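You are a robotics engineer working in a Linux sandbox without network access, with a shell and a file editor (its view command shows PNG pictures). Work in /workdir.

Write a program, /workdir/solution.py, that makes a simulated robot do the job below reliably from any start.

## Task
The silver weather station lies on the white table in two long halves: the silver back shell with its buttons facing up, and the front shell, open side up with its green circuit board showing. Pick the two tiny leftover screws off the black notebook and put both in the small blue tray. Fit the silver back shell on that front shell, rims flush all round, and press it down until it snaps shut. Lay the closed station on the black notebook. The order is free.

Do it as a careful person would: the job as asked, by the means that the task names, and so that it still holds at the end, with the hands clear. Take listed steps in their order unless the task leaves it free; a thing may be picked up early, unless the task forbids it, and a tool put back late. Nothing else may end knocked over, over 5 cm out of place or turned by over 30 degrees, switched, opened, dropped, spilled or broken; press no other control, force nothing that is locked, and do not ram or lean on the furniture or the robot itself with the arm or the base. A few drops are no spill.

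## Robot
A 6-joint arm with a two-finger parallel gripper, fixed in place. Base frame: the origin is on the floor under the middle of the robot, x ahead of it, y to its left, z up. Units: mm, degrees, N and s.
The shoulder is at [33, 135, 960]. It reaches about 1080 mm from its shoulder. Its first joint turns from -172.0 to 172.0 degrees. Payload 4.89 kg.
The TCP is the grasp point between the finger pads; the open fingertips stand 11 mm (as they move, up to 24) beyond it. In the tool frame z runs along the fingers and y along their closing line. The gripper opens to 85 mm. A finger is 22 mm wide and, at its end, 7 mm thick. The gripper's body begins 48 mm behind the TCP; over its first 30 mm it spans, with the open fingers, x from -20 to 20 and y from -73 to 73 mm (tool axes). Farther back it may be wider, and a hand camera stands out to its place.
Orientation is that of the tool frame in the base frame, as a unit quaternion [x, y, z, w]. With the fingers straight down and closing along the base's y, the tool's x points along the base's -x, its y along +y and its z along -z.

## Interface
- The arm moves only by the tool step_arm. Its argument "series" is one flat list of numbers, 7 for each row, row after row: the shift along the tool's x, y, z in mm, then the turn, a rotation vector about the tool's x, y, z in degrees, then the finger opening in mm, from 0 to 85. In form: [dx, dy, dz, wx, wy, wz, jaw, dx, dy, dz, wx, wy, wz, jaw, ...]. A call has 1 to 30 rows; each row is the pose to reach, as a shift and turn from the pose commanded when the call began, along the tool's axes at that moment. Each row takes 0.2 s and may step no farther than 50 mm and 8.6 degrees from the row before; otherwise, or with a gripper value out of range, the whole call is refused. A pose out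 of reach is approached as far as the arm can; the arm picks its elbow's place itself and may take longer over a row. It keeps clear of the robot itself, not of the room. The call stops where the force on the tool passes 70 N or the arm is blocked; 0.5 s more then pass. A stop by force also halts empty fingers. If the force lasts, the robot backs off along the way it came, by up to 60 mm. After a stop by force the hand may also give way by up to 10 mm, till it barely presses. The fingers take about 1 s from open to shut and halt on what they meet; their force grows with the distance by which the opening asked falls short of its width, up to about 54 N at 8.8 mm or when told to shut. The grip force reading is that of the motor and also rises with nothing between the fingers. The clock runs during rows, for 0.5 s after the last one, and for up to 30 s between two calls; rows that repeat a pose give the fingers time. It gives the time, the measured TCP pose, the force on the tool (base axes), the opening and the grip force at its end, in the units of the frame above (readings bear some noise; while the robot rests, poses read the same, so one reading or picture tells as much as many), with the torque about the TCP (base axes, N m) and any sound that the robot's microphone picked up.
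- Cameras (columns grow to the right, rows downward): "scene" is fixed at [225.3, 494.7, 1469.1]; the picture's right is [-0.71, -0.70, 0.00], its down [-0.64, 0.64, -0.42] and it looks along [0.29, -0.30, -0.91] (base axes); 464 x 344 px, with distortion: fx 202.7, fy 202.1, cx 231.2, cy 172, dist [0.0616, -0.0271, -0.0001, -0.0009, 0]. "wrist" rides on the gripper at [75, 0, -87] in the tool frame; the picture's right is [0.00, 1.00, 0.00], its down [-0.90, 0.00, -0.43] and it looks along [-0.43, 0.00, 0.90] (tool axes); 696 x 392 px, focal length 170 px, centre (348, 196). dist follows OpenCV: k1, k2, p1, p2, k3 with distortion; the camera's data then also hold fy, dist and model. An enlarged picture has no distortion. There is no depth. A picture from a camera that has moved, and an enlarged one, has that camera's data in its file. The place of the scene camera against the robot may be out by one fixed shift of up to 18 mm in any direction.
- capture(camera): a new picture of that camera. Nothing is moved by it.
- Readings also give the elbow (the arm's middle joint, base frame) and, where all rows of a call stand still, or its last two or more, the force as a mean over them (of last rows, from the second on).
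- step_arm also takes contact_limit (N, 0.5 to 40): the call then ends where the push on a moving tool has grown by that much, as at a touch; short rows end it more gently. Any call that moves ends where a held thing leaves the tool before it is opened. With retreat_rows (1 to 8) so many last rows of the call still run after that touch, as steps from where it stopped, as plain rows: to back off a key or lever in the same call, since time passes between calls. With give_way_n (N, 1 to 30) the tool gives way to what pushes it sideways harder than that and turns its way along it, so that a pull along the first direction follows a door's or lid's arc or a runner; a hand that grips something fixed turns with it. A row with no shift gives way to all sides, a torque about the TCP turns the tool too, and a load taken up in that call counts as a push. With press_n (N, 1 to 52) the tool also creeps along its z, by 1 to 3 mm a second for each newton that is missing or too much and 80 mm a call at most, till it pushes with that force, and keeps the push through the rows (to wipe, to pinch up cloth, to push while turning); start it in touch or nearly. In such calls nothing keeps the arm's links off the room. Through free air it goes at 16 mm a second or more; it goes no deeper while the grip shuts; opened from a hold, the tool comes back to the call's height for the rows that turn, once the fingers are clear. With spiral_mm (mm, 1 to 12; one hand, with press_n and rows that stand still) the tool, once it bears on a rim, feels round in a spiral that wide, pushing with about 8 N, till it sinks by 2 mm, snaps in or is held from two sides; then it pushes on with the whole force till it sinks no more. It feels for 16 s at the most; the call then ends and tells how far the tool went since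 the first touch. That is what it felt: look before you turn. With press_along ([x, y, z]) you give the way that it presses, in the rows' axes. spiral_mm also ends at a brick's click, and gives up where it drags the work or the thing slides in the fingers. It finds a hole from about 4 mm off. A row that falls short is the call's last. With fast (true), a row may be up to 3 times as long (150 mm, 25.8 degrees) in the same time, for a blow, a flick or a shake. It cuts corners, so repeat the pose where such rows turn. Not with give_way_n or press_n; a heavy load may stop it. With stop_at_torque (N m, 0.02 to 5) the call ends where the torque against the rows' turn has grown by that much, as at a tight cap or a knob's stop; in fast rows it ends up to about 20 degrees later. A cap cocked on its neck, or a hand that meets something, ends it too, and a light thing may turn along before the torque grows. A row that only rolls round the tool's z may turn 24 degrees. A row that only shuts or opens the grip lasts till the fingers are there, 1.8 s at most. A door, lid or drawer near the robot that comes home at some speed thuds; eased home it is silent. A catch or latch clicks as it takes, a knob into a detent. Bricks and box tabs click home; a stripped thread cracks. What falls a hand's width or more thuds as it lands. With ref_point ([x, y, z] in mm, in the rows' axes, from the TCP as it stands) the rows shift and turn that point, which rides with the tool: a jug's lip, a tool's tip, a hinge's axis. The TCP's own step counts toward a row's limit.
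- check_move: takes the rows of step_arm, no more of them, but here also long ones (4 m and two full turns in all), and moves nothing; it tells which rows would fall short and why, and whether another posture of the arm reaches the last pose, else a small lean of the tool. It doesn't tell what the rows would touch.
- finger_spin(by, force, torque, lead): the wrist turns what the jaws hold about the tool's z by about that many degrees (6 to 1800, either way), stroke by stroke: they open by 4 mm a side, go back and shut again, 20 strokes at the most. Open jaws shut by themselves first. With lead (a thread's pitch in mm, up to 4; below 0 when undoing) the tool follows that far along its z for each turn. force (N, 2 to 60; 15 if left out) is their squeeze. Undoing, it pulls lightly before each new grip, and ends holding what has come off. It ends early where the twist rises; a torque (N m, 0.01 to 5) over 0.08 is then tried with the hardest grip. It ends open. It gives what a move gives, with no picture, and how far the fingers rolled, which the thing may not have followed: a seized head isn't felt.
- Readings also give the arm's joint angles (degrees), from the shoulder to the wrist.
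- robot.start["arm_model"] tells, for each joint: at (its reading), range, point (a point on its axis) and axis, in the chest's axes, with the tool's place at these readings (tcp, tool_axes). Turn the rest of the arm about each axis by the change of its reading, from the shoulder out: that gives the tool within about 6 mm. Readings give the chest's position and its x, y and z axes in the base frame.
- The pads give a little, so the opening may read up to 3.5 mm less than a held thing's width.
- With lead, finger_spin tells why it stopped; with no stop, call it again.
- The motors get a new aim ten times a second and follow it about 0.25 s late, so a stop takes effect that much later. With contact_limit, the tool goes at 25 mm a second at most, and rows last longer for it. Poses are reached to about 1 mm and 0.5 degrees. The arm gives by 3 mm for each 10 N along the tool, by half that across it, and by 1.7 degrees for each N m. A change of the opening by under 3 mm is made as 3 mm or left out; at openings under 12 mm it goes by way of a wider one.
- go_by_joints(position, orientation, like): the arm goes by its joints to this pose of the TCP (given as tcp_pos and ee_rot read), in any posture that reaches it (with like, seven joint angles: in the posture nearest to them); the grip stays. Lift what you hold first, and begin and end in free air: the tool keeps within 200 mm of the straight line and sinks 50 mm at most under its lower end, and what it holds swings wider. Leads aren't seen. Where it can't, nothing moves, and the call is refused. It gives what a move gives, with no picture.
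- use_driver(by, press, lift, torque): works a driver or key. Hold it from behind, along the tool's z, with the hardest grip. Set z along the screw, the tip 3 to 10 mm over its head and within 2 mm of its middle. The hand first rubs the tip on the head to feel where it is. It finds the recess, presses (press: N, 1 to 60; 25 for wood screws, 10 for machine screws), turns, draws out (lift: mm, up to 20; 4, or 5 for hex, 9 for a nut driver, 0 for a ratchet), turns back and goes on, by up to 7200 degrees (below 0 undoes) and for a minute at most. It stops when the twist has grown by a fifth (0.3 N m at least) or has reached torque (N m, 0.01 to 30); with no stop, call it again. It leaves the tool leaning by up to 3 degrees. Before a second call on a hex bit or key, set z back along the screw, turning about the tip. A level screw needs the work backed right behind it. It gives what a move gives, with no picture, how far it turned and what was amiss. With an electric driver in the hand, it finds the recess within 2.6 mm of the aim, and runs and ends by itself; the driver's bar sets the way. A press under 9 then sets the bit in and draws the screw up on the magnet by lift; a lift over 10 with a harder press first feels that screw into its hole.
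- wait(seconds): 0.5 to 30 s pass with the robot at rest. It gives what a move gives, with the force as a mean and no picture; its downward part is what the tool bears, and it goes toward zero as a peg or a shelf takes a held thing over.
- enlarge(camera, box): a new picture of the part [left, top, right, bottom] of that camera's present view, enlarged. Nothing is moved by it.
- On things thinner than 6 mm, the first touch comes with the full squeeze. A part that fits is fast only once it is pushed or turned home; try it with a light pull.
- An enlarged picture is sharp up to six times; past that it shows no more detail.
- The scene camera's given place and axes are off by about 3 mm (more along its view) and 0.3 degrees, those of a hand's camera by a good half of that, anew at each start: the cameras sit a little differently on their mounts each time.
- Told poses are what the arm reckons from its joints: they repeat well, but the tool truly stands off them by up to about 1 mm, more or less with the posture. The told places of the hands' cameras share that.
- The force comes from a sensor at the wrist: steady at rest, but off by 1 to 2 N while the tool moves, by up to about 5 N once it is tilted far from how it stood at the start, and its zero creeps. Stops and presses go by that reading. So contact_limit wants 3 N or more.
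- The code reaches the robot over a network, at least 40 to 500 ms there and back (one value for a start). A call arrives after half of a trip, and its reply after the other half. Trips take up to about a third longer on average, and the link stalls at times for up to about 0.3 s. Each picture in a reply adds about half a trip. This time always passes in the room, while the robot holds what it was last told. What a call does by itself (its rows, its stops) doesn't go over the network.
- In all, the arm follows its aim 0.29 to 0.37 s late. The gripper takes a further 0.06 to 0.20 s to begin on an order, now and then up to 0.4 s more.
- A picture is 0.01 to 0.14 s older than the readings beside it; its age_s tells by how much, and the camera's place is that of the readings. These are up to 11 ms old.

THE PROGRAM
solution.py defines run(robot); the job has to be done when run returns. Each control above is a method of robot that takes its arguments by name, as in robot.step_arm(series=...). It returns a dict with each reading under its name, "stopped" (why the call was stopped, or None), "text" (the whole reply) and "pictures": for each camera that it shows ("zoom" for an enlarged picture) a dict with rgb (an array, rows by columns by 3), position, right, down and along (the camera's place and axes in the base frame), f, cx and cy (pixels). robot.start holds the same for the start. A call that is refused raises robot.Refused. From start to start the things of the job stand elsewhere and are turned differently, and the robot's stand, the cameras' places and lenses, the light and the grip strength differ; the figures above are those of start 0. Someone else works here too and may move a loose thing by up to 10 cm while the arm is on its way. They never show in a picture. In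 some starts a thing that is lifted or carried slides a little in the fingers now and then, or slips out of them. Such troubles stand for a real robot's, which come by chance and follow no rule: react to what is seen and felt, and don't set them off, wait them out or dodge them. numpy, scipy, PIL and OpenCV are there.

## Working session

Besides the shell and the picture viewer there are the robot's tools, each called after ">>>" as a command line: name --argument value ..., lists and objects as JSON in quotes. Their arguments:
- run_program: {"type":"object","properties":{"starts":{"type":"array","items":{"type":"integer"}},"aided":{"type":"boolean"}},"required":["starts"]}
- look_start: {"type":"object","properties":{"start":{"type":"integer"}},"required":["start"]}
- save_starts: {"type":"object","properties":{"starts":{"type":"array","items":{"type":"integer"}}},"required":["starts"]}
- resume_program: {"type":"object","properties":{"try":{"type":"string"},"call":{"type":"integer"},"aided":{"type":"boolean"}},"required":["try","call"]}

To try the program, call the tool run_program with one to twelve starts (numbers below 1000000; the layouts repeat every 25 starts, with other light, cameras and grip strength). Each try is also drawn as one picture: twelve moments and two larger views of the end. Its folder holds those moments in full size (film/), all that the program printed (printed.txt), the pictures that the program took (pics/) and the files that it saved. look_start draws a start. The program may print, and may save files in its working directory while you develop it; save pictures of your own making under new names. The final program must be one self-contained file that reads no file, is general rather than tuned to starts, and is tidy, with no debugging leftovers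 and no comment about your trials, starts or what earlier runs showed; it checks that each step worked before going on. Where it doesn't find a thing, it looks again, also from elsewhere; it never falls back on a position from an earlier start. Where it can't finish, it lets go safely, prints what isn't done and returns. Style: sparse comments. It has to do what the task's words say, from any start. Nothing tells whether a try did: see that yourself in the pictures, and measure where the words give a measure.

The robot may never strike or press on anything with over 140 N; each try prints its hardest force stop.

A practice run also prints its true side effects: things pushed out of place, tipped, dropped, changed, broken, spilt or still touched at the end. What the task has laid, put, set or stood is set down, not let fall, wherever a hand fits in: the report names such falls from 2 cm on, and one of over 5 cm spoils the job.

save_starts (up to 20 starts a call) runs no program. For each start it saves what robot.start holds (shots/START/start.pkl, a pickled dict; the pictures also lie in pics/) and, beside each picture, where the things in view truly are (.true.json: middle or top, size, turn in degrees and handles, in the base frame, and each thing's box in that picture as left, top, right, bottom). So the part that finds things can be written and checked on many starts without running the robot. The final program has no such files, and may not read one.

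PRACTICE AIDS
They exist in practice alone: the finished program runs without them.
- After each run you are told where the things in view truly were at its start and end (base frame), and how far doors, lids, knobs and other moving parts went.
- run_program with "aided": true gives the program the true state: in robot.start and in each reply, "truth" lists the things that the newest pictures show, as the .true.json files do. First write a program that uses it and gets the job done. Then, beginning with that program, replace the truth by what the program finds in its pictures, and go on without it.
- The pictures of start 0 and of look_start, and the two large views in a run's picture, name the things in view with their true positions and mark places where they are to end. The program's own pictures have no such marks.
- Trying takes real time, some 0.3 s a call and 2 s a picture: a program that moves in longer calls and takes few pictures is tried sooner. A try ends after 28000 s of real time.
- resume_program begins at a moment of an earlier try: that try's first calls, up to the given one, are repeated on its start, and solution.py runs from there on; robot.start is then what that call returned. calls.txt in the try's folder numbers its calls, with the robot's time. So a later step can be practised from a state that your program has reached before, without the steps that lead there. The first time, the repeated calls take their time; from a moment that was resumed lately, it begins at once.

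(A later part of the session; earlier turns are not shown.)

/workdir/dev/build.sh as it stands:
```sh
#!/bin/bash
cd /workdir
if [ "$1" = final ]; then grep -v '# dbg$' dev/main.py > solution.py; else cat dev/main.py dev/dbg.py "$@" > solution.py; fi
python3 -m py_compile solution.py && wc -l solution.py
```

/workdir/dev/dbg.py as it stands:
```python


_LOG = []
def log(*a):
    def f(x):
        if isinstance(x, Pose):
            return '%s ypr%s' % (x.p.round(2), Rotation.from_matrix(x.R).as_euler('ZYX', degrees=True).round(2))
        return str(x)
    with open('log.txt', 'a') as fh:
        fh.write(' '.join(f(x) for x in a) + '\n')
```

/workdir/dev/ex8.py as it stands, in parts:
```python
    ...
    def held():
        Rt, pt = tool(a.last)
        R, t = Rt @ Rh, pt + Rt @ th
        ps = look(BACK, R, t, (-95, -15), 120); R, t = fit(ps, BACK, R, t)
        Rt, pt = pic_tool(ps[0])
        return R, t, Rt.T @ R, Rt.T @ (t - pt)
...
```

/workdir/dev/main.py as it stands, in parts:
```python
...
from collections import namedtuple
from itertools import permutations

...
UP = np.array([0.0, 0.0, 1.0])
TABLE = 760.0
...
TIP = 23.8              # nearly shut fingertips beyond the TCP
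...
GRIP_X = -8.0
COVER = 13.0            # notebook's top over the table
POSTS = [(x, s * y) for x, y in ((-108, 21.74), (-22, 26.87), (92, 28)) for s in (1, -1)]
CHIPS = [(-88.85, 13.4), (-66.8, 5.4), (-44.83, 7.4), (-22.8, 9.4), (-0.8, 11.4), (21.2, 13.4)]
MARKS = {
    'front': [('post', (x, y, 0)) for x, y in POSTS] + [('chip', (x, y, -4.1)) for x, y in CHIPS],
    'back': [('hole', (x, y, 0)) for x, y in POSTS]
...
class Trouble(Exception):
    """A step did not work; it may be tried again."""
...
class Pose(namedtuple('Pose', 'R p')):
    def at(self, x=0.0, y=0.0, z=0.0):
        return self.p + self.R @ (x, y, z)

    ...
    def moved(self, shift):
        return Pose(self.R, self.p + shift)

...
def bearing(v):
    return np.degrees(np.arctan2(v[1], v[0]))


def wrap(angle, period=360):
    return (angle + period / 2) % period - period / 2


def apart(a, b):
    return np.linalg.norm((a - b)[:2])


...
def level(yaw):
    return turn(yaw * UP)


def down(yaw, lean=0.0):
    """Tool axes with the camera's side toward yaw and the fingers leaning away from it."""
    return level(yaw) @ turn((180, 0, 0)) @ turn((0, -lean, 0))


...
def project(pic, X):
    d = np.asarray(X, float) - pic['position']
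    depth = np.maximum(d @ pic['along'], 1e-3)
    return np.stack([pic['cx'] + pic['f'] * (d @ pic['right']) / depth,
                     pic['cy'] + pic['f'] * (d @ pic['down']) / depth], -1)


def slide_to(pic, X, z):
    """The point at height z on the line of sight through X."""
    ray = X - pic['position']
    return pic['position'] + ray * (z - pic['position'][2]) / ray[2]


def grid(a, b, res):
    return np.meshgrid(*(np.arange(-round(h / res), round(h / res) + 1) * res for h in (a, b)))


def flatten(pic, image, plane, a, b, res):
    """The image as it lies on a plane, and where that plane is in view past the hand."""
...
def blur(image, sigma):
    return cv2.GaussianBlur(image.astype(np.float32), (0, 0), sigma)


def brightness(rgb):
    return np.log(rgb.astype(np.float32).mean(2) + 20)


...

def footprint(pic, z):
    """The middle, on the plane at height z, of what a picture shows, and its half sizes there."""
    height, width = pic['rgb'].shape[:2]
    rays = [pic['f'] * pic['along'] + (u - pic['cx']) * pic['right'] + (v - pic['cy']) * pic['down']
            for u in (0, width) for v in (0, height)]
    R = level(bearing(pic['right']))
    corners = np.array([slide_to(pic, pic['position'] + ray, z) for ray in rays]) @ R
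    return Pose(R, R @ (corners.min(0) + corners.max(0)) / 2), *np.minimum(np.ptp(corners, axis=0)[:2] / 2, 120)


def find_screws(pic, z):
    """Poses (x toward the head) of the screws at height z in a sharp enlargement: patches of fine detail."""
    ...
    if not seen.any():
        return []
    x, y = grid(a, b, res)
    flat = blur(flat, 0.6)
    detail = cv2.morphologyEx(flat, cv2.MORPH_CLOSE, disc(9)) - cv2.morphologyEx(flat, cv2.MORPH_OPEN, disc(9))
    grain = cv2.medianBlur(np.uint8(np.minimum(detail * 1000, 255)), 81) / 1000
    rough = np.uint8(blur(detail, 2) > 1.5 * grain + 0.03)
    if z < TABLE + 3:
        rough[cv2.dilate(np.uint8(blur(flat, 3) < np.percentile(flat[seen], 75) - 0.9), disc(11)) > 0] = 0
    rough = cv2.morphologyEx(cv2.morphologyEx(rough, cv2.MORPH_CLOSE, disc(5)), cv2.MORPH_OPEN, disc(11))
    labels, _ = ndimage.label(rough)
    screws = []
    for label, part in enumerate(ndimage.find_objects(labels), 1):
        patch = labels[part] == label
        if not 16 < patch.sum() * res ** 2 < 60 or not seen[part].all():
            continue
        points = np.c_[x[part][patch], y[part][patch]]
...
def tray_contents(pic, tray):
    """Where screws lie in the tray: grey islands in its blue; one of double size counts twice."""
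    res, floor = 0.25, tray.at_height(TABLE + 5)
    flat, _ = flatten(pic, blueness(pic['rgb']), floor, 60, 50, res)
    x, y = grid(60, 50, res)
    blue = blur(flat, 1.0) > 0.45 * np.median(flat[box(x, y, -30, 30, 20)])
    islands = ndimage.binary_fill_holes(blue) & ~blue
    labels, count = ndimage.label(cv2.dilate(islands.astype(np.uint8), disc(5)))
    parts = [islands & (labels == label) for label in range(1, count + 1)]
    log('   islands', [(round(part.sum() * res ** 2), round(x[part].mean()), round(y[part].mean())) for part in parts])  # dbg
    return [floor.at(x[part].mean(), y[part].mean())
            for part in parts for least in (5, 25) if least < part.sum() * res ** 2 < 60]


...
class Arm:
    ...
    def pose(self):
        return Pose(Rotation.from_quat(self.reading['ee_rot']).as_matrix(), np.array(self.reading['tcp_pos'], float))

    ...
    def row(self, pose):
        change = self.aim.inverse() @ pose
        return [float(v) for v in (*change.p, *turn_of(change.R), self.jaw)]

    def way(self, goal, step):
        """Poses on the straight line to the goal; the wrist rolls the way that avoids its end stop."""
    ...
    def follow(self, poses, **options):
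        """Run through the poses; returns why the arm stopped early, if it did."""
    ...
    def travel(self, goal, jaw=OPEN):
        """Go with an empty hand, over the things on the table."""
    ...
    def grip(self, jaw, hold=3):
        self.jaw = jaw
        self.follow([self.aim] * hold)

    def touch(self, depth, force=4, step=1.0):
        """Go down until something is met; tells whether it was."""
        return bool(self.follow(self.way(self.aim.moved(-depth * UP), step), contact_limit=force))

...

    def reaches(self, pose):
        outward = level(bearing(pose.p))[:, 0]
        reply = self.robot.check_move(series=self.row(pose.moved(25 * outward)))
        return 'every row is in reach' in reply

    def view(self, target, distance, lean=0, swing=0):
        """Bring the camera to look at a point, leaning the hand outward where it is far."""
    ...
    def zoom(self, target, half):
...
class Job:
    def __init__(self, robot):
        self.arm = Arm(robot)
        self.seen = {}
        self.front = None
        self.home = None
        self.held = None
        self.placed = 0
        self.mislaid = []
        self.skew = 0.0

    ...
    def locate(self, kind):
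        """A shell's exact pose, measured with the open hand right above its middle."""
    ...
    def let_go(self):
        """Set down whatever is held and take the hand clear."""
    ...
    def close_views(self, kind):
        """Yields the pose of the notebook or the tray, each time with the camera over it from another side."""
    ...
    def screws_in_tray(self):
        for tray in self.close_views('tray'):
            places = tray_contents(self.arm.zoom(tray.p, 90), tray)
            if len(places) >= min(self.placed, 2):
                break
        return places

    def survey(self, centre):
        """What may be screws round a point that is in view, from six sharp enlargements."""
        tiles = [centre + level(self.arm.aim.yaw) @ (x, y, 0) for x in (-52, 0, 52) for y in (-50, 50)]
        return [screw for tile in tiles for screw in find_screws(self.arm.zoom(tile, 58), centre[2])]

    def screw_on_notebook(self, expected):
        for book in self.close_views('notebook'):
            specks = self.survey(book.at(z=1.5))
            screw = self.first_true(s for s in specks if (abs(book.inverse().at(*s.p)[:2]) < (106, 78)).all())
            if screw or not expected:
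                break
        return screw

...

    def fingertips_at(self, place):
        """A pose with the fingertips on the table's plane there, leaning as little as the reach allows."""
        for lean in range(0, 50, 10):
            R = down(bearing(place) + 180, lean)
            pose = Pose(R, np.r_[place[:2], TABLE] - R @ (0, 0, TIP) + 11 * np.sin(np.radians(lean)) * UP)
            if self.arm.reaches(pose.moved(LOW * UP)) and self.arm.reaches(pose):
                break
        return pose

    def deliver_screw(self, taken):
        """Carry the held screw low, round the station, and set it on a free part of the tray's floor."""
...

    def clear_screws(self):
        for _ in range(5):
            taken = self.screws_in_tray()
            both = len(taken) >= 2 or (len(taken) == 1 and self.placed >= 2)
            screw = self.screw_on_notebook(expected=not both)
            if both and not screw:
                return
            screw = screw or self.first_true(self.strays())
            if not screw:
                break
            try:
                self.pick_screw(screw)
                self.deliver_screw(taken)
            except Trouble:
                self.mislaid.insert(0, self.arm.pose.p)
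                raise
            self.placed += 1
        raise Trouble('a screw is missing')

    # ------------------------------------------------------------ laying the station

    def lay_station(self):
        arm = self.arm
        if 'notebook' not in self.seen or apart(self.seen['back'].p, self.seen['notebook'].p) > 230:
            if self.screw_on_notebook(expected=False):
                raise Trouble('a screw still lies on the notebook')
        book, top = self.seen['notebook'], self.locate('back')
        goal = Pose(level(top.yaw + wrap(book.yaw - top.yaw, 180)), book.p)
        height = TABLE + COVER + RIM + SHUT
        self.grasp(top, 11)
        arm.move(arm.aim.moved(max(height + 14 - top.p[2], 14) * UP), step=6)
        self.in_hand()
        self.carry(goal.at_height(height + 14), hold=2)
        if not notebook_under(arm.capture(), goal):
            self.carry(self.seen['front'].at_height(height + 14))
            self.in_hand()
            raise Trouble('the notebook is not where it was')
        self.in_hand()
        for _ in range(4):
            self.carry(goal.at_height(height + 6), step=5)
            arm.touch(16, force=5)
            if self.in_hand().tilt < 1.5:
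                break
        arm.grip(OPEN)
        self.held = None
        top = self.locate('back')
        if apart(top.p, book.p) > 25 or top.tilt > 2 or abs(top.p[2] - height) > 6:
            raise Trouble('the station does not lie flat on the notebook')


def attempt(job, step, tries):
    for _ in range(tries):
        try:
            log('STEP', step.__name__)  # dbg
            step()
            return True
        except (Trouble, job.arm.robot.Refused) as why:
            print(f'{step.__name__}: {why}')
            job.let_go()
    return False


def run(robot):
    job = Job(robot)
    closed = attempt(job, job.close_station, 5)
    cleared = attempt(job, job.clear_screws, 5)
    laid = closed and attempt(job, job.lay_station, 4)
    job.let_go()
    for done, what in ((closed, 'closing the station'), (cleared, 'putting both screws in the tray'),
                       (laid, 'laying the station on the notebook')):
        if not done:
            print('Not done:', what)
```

```bash
cd /workdir && python3 - <<'E'
s=open('dev/main.py').read()
a=s.index('    def survey('); b=s.index('    def fingertips_at(')
s=s[:a]+'''    def over(self, kind, points, margin):
        thing = self.seen[kind]
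        return (abs((points - thing.p) @ thing.R)[..., :2] < np.add(SIZES[kind], margin)).all(-1)

    def screws_in(self, pic, z):
        """The screws that a picture shows on the notebook or on the bare table."""
        for screw in find_screws(pic, z):
            place = slide_to(pic, screw.p, TABLE + COVER + AXIS)
            if not self.over('notebook', place, -2):
                place = slide_to(pic, screw.p, TABLE + AXIS)
            others = [kind for kind in SIZES if kind in self.seen and (kind != 'notebook' or place[2] < TABLE + COVER)]
            if not any(self.over(kind, np.array([place, slide_to(pic, place, self.seen[kind].p[2])]), 0).any()
                       for kind in others):
                yield Pose(screw.R, place)

    def survey(self, centre):
        """What may be screws round a point that is in view, from six sharp enlargements."""
        tiles = [centre + level(self.arm.aim.yaw) @ (x, y, 0) for x in (-52, 0, 52) for y in (-50, 50)]
        found = []
        for tile in tiles:
            found += [screw for screw in self.screws_in(self.arm.zoom(tile, 58), centre[2])
                      if all(apart(screw.p, other.p) > 4 for other in found)]
        return found

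    def on_notebook(self, views):
        for book in islice(self.close_views('notebook'), views):
            yield from (screw for screw in self.survey(book.at(z=AXIS)) if screw.p[2] > book.p[2])

    def strays(self):
        """Yields what may be screws on the table, nearest to where one was last handled first."""
        centre = np.r_[(self.seen['notebook'].p if self.handled is None else self.handled)[:2], TABLE + AXIS]
        places = [centre + level(bearing(centre)) @ (150 * i, 190 * j, 0) for i in range(-2, 3) for j in range(-2, 3)]
        for place in sorted(places, key=lambda p: apart(p, centre)):
            if 560 < np.hypot(*place[:2]) < 1050:
                log('stray search', place.round())  # dbg
                self.arm.view(place, 200)
                yield from sorted(self.survey(place), key=lambda screw: apart(screw.p, centre))

    def plan_pinch(self, screw, clutter, bias):
        """The best reachable pose with the fingertips on the ground on both sides of a screw, or None."""
        on_table = screw.p[2] < TABLE + COVER
        free = bearing(screw.p) + 180
        rim = np.array([(x, y, 0) for x in np.linspace(-13, 13, 7) for y in np.linspace(-16, 16, 9)])
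        choices = [(abs(shift) / 3 + abs(twist) / 6, twist, shift, 0) for twist in TWISTS for shift in (0, 4, -4, 7, -7)]
        choices += [(lean + abs(twist) / 6, twist, 0, lean) for twist in TWISTS for lean in (3, 6, 9, 13, 18, 24)]
        for _, twist, shift, lean in sorted(choices):
            yaw = free + wrap(screw.yaw + twist - free, 180)
            R = down(yaw, lean)
            if lean:    # only the pads' low corner comes down far enough, so it goes to the head
                tips = screw.at(3.4, 0, -AXIS) + level(yaw) @ (bias, 0, 0) - R @ (11, -self.skew, 0)
            else:
                tips = screw.at(0, 0, -AXIS) + R @ (shift, self.skew, 0)
            covered = (abs((clutter - tips) @ level(yaw))[:, :2] < (12, 15)).all(1).any()
            walled = any(self.over(kind, tips + rim @ level(yaw).T, 0).any() for kind in SIZES if kind in self.seen)
            pinch = Pose(R, tips - R @ (0, 0, TIP))
            if not (on_table and (covered or walled)) and self.arm.reaches(pinch, spare=6):
                log('   pinch', twist, shift, lean)  # dbg
                return pinch
        return None

    def hover(self, screw, bias=0.0):
        """Look at a screw from just above; returns its pose and that for the pinch, or None."""
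        pinch = self.plan_pinch(screw, np.empty((0, 3)), bias)
        for _ in range(4):
            if not pinch:
                return None
            self.arm.travel(pinch.moved(33 * UP), jaw=50)
            pic = self.arm.zoom(screw.p, 58)
            near = [other for other in self.screws_in(pic, screw.p[2]) if apart(other.p, screw.p) < 40]
            if not near:
                return None
            screw = min(near, key=lambda other: apart(other.p, screw.p))
            log('   screw', screw)  # dbg
            last, pinch = pinch, self.plan_pinch(screw, dark_spots(pic, screw.p), bias)
            if pinch and apart(pinch.p, last.p) < 5 and abs(wrap(pinch.yaw - last.yaw)) < 12:
                break
        return pinch and (screw, pinch)

    def pick_screw(self, screw):
        """Tells whether it is held. The fingers first close loosely, which squares the screw up between them."""
        arm = self.arm
        for bias in (1.5, 0, 3, -1, 2, 0.7):
            sighting = self.hover(screw, bias)
            if not sighting:
                return False
            screw, pinch = sighting
            self.handled = screw.p
            arm.grip(14, hold=2)
            if arm.follow(arm.way(pinch.moved(3 * UP), 5) + [pinch.moved(3 * UP)] * 2, contact_limit=8):
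                return False
            if not arm.touch(8, force=3) or abs(arm.pose.p[2] - pinch.p[2]) > 2.5:
                return False
            arm.grip(5.5)
            arm.grip(0, hold=4)
            arm.follow(arm.way(arm.aim.moved(7 * UP), 3))
            if arm.holding:
                return True
            log('MISS')  # dbg
        return False

'''+s[b:]
a=s.index('    def clear_screws('); b=s.index('    # ------------------------------------------------------------ laying')
s=s[:a]+'''    def clear_screws(self):
        for _ in range(5):
            taken = self.screws_in_tray()
            places = self.on_notebook(1) if len(taken) >= 2 else chain(self.on_notebook(2), self.strays())
            if not any(map(self.pick_screw, places)):
                if len(taken) >= 2 or (taken and self.placed >= 2):
                    return
                break
            try:
                self.deliver_screw(taken)
            finally:
                self.handled = self.arm.pose.p
            self.placed += 1
        raise Trouble('a screw is not in the tray')

'''+s[b:]
s=s.replace("if self.screw_on_notebook(expected=False):","if any(map(self.hover, self.on_notebook(1))):")
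s=s.replace("from itertools import permutations","from itertools import chain, islice, permutations")
s=s.replace("        self.mislaid = []\n","        self.handled = None\n")
s=s.replace("""COVER = 13.0            # notebook's top over the table
""","""COVER = 13.0            # notebook's top over the table
AXIS = 1.5              # middle of a lying screw over the ground
SIZES = {'notebook': (105, 77.5), 'tray': (45, 35), 'back': (118, 43)}      # half length and width
TWISTS = (0, 20, -20, 40, -40, 60, -60, 80, -80)
""")
s=s.replace('''    def reaches(self, pose):
        outward = level(bearing(pose.p))[:, 0]
        reply = self.robot.check_move(series=self.row(pose.moved(25 * outward)))''','''    def reaches(self, pose, spare=25):
        outward = level(bearing(pose.p))[:, 0]
        reply = self.robot.check_move(series=self.row(pose.moved(spare * outward)))''')
s=s.replace('''def footprint(pic, z):''','''def darkness(flat, seen):
    """Where something much darker than the table lies."""
    return flat < np.percentile(flat[seen], 75) - 0.9


def dark_spots(pic, centre):
    """Points of the cord and of other dark things round a screw on the table."""
    flat, seen = flatten(pic, blur(brightness(pic['rgb']), 3), Pose(np.eye(3), centre), 30, 30, 0.5)
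    x, y = grid(30, 30, 0.5)
    return centre + np.dstack([x, y, 0 * x])[darkness(flat, seen) & seen]


def footprint(pic, z):''')
s=s.replace("np.uint8(blur(flat, 3) < np.percentile(flat[seen], 75) - 0.9)","np.uint8(darkness(blur(flat, 3), seen))")
s=s.replace("for least in (5, 25)","for least in (6.5, 25)")
s=s.replace('''    job.let_go()
    for done, what in''','''    cleared = cleared or attempt(job, job.clear_screws, 2)      # the station may have hidden a screw
    job.let_go()
    for done, what in''')
s=s.replace("cleared = attempt(job, job.clear_screws, 5)","cleared = attempt(job, job.clear_screws, 4)")
open('dev/main.py','w').write(s)
E
cat > dev/y5.py <<'E'

def run(robot):
    job = Job(robot); arm = job.arm
    back = job.locate('back'); job.seen['back'] = job.find('front').moved(19 * UP)
    tray = job.find('tray'); book = job.find('notebook')
    job.handled = (tray.p + book.p) / 2
    tiles = []
    find = globals()['find_screws']
    def spy(pic, z):
        r = find(pic, z)
        kept = [s.p for s in kept_of(pic, z, r)]
        for s in r:
            u, v = project(pic, s.p).astype(int)
            im = cv2.copyMakeBorder(pic['rgb'][..., ::-1], 90, 90, 90, 90, 0)[v:v + 180, u:u + 180].copy()
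            ok = any(np.linalg.norm(slide_to(pic, k, z) - s.p) < 1 for k in kept)
            cv2.putText(im, '%.0f %.0f' % tuple(s.p[:2]), (2, 14), 0, 0.5, (0, 0, 255) if ok else (0, 160, 0), 2)
            if ok: tiles.append(im)
        return r
    def kept_of(pic, z, r):
        globals()['find_screws'] = lambda *a: r
        k = list(job.screws_in(pic, z)); globals()['find_screws'] = spy
        return k
    globals()['find_screws'] = spy
    for s in job.strays(): log('CAND', s)
    while len(tiles) % 10 or not tiles: tiles.append(np.zeros((180, 180, 3), np.uint8))
    cv2.imwrite('cands.png', np.vstack([np.hstack(tiles[i:i + 10]) for i in range(0, len(tiles), 10)]))
E
dev/build.sh dev/y5.py
```

```text
909 solution.py
```

>>> run_program --starts '[3,8]' --aided true

```text
start 3: the program ran to its end; ended at 138 s after 175 calls; force stops 0; side effects: none; picture: runs/028_start3/film.png
truly, at the start (base frame, mm): screw tray middle [569.0, 701.0, 768.0], turned -22.0 degrees; silver weather station middle [530.0, 530.0, 767.0], turned -45.0 degrees; notebook middle [714.0, 318.0, 766.0], turned 45.0 degrees
truly, at the end (base frame, mm): screw tray middle [569.0, 701.0, 768.0], turned -22.0 degrees; silver weather station middle [530.0, 530.0, 767.0], turned -45.0 degrees; notebook middle [714.0, 318.0, 766.0], turned 45.0 degrees; silver station battery cover middle [268.0, 793.0, 779.0], turned -45.0 degrees; silver station back shell middle [318.0, 743.0, 770.0], turned -45.0 degrees; silver station hour button middle [346.0, 707.0, 778.0], slid to -0.0 (shut 0.0, open 1.0); silver station unit button middle [355.0, 715.0, 778.0], slid to -0.0 (shut 0.0, open 1.0); silver station channel button middle [363.0, 724.0, 777.0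], slid to -0.0 (shut 0.0, open 1.0); cross-head screwdriver middle [413.0, 901.0, 769.0], turned -25.0 degrees; plastic pry tool middle [107.0, 1025.0, 763.0], turned -45.0 degrees
truly, parts that move: silver station alarm button slides from 0 (shut) to 1 (open) mm: -0 at the start, -0 to -0 on the way, -0 at the end; silver station hour button slides from 0 (shut) to 1 (open) mm: -0 at the start, -0 to -0 on the way, -0 at the end; silver station unit button slides from 0 (shut) to 1 (open) mm: -0 at the start, -0 to -0 on the way, -0 at the end; silver station channel button slides from 0 (shut) to 1 (open) mm: -0 at the start, -0 to -0 on the way, -0 at the end; charger start button slides from 0 (shut) to 1 (open) mm: -0 at the start, -0 to -0 on the way, -0 at the end; silver station talk button slides from 0 (shut) to 1 (open) mm: -0 at the start, -0 to -0 on the way, -0 at the end; charger second slot spring slides from 0 (shut) to 2 (open) mm: -0 at the start, -0 to -0 on the way, -0 at the end; charger first slot spring slides from 0 (shut) to 2 (open) mm: -0 at the start, -0 to -0 on the way, -0 at the end

start 8: the program ran to its end; ended at 170 s after 185 calls; force stops 0; side effects: none; picture: runs/028_start8/film.png
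truly, at the start (base frame, mm): screw tray middle [813.0, 581.0, 768.0], turned 27.0 degrees; silver weather station middle [495.0, 495.0, 767.0], turned -45.0 degrees; notebook middle [679.0, 283.0, 766.0], turned 45.0 degrees; silver station back shell middle [283.0, 707.0, 770.0], turned -45.0 degrees; silver station battery cover middle [232.0, 758.0, 779.0], turned -45.0 degrees; cross-head screwdriver middle [378.0, 866.0, 769.0], turned -25.0 degrees
truly, at the end (base frame, mm): screw tray middle [813.0, 581.0, 768.0], turned 27.0 degrees; silver weather station middle [495.0, 495.0, 767.0], turned -45.0 degrees; notebook middle [679.0, 283.0, 766.0], turned 45.0 degrees; silver station alarm button middle [302.0, 663.0, 778.0], slid to -0.0 (shut 0.0, open 1.0); silver station hour button middle [311.0, 671.0, 778.0], slid to -0.0 (shut 0.0, open 1.0); silver station unit button middle [319.0, 680.0, 778.0], slid to -0.0 (shut 0.0, open 1.0); silver station channel button middle [328.0, 688.0, 777.0], slid to -0.0 (shut 0.0, open 1.0); silver station back shell middle [283.0, 707.0, 770.0], turned -45.0 degrees; silver station battery cover middle [232.0, 758.0, 779.0], turned -45.0 degrees; cross-head screwdriver middle [378.0, 866.0, 769.0], turned -25.0 degrees; weather station stand middle [532.0, 921.0, 789.0], turned -89.0 degrees; outdoor sensor middle [354.0, 1039.0, 773.0], turned -37.0 degrees; plastic pry tool middle [71.0, 989.0, 763.0], turned -45.0 degrees
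truly, parts that move: silver station channel button slides from 0 (shut) to 1 (open) mm: -0 at the start, -0 to -0 on the way, -0 at the end; charger start button slides from 0 (shut) to 1 (open) mm: -0 at the start, -0 to -0 on the way, -0 at the end; silver station alarm button slides from 0 (shut) to 1 (open) mm: -0 at the start, -0 to -0 on the way, -0 at the end; silver station hour button slides from 0 (shut) to 1 (open) mm: -0 at the start, -0 to -0 on the way, -0 at the end; silver station unit button slides from 0 (shut) to 1 (open) mm: -0 at the start, -0 to -0 on the way, -0 at the end; grey station talk button slides from 0 (shut) to 1 (open) mm: -0 at the start, -0 to -0 on the way, -0 at the end; silver station talk button slides from 0 (shut) to 1 (open) mm: -0 at the start, -0 to -0 on the way, -0 at the end; charger second slot spring slides from 0 (shut) to 2 (open) mm: -0 at the start, -0 to -0 on the way, -0 at the end
```

```bash
cd /workdir && python3 -c "
import cv2,glob,numpy as np
cv2.imwrite('pics/a.png',np.vstack([cv2.imread(f) for f in sorted(glob.glob('runs/028*/cands.png'))]))"; grep -hE 'stray|SHORT|stopped' runs/028*/log.txt | cut -c1-80 | tr '\n' ';'; cat runs/028*/printed.txt
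```

```text
stray search [641. 512. 762.];stray search [524. 418. 762.];stray search [758. 606. 762.];stray search [760. 364. 762.];stray search [523. 660. 762.];stray search [642. 270. 762.];stray search [640. 754. 762.];stray search [405. 567. 762.];stray search [877. 457. 762.];stray search [878. 215. 762.];stray search [404. 809. 762.];stray search [761. 121. 762.];stray search [521. 903. 762.];stray search [287. 715. 762.];stray search [995. 309. 762.];stray search [644.  28. 762.];stray search [170. 622. 762.];stray search [747. 431. 762.];stray search [617. 356. 762.];stray search [877. 506. 762.];stray search [652. 596. 762.];stray search [842. 266. 762.];stray search [712. 192. 762.];stray search [522. 521. 762.];stray search [782. 671. 762.];stray search [972. 341. 762.];stray search [487. 281. 762.];stray search [582. 117. 762.];stray search [392. 446. 762.];stray search [937. 102. 762.];stray search [557. 760. 762.];stray search [807.  27. 762.];stray search [427. 685. 762.];stray search [677. -48. 762.];stray search [297. 610. 762.];
```

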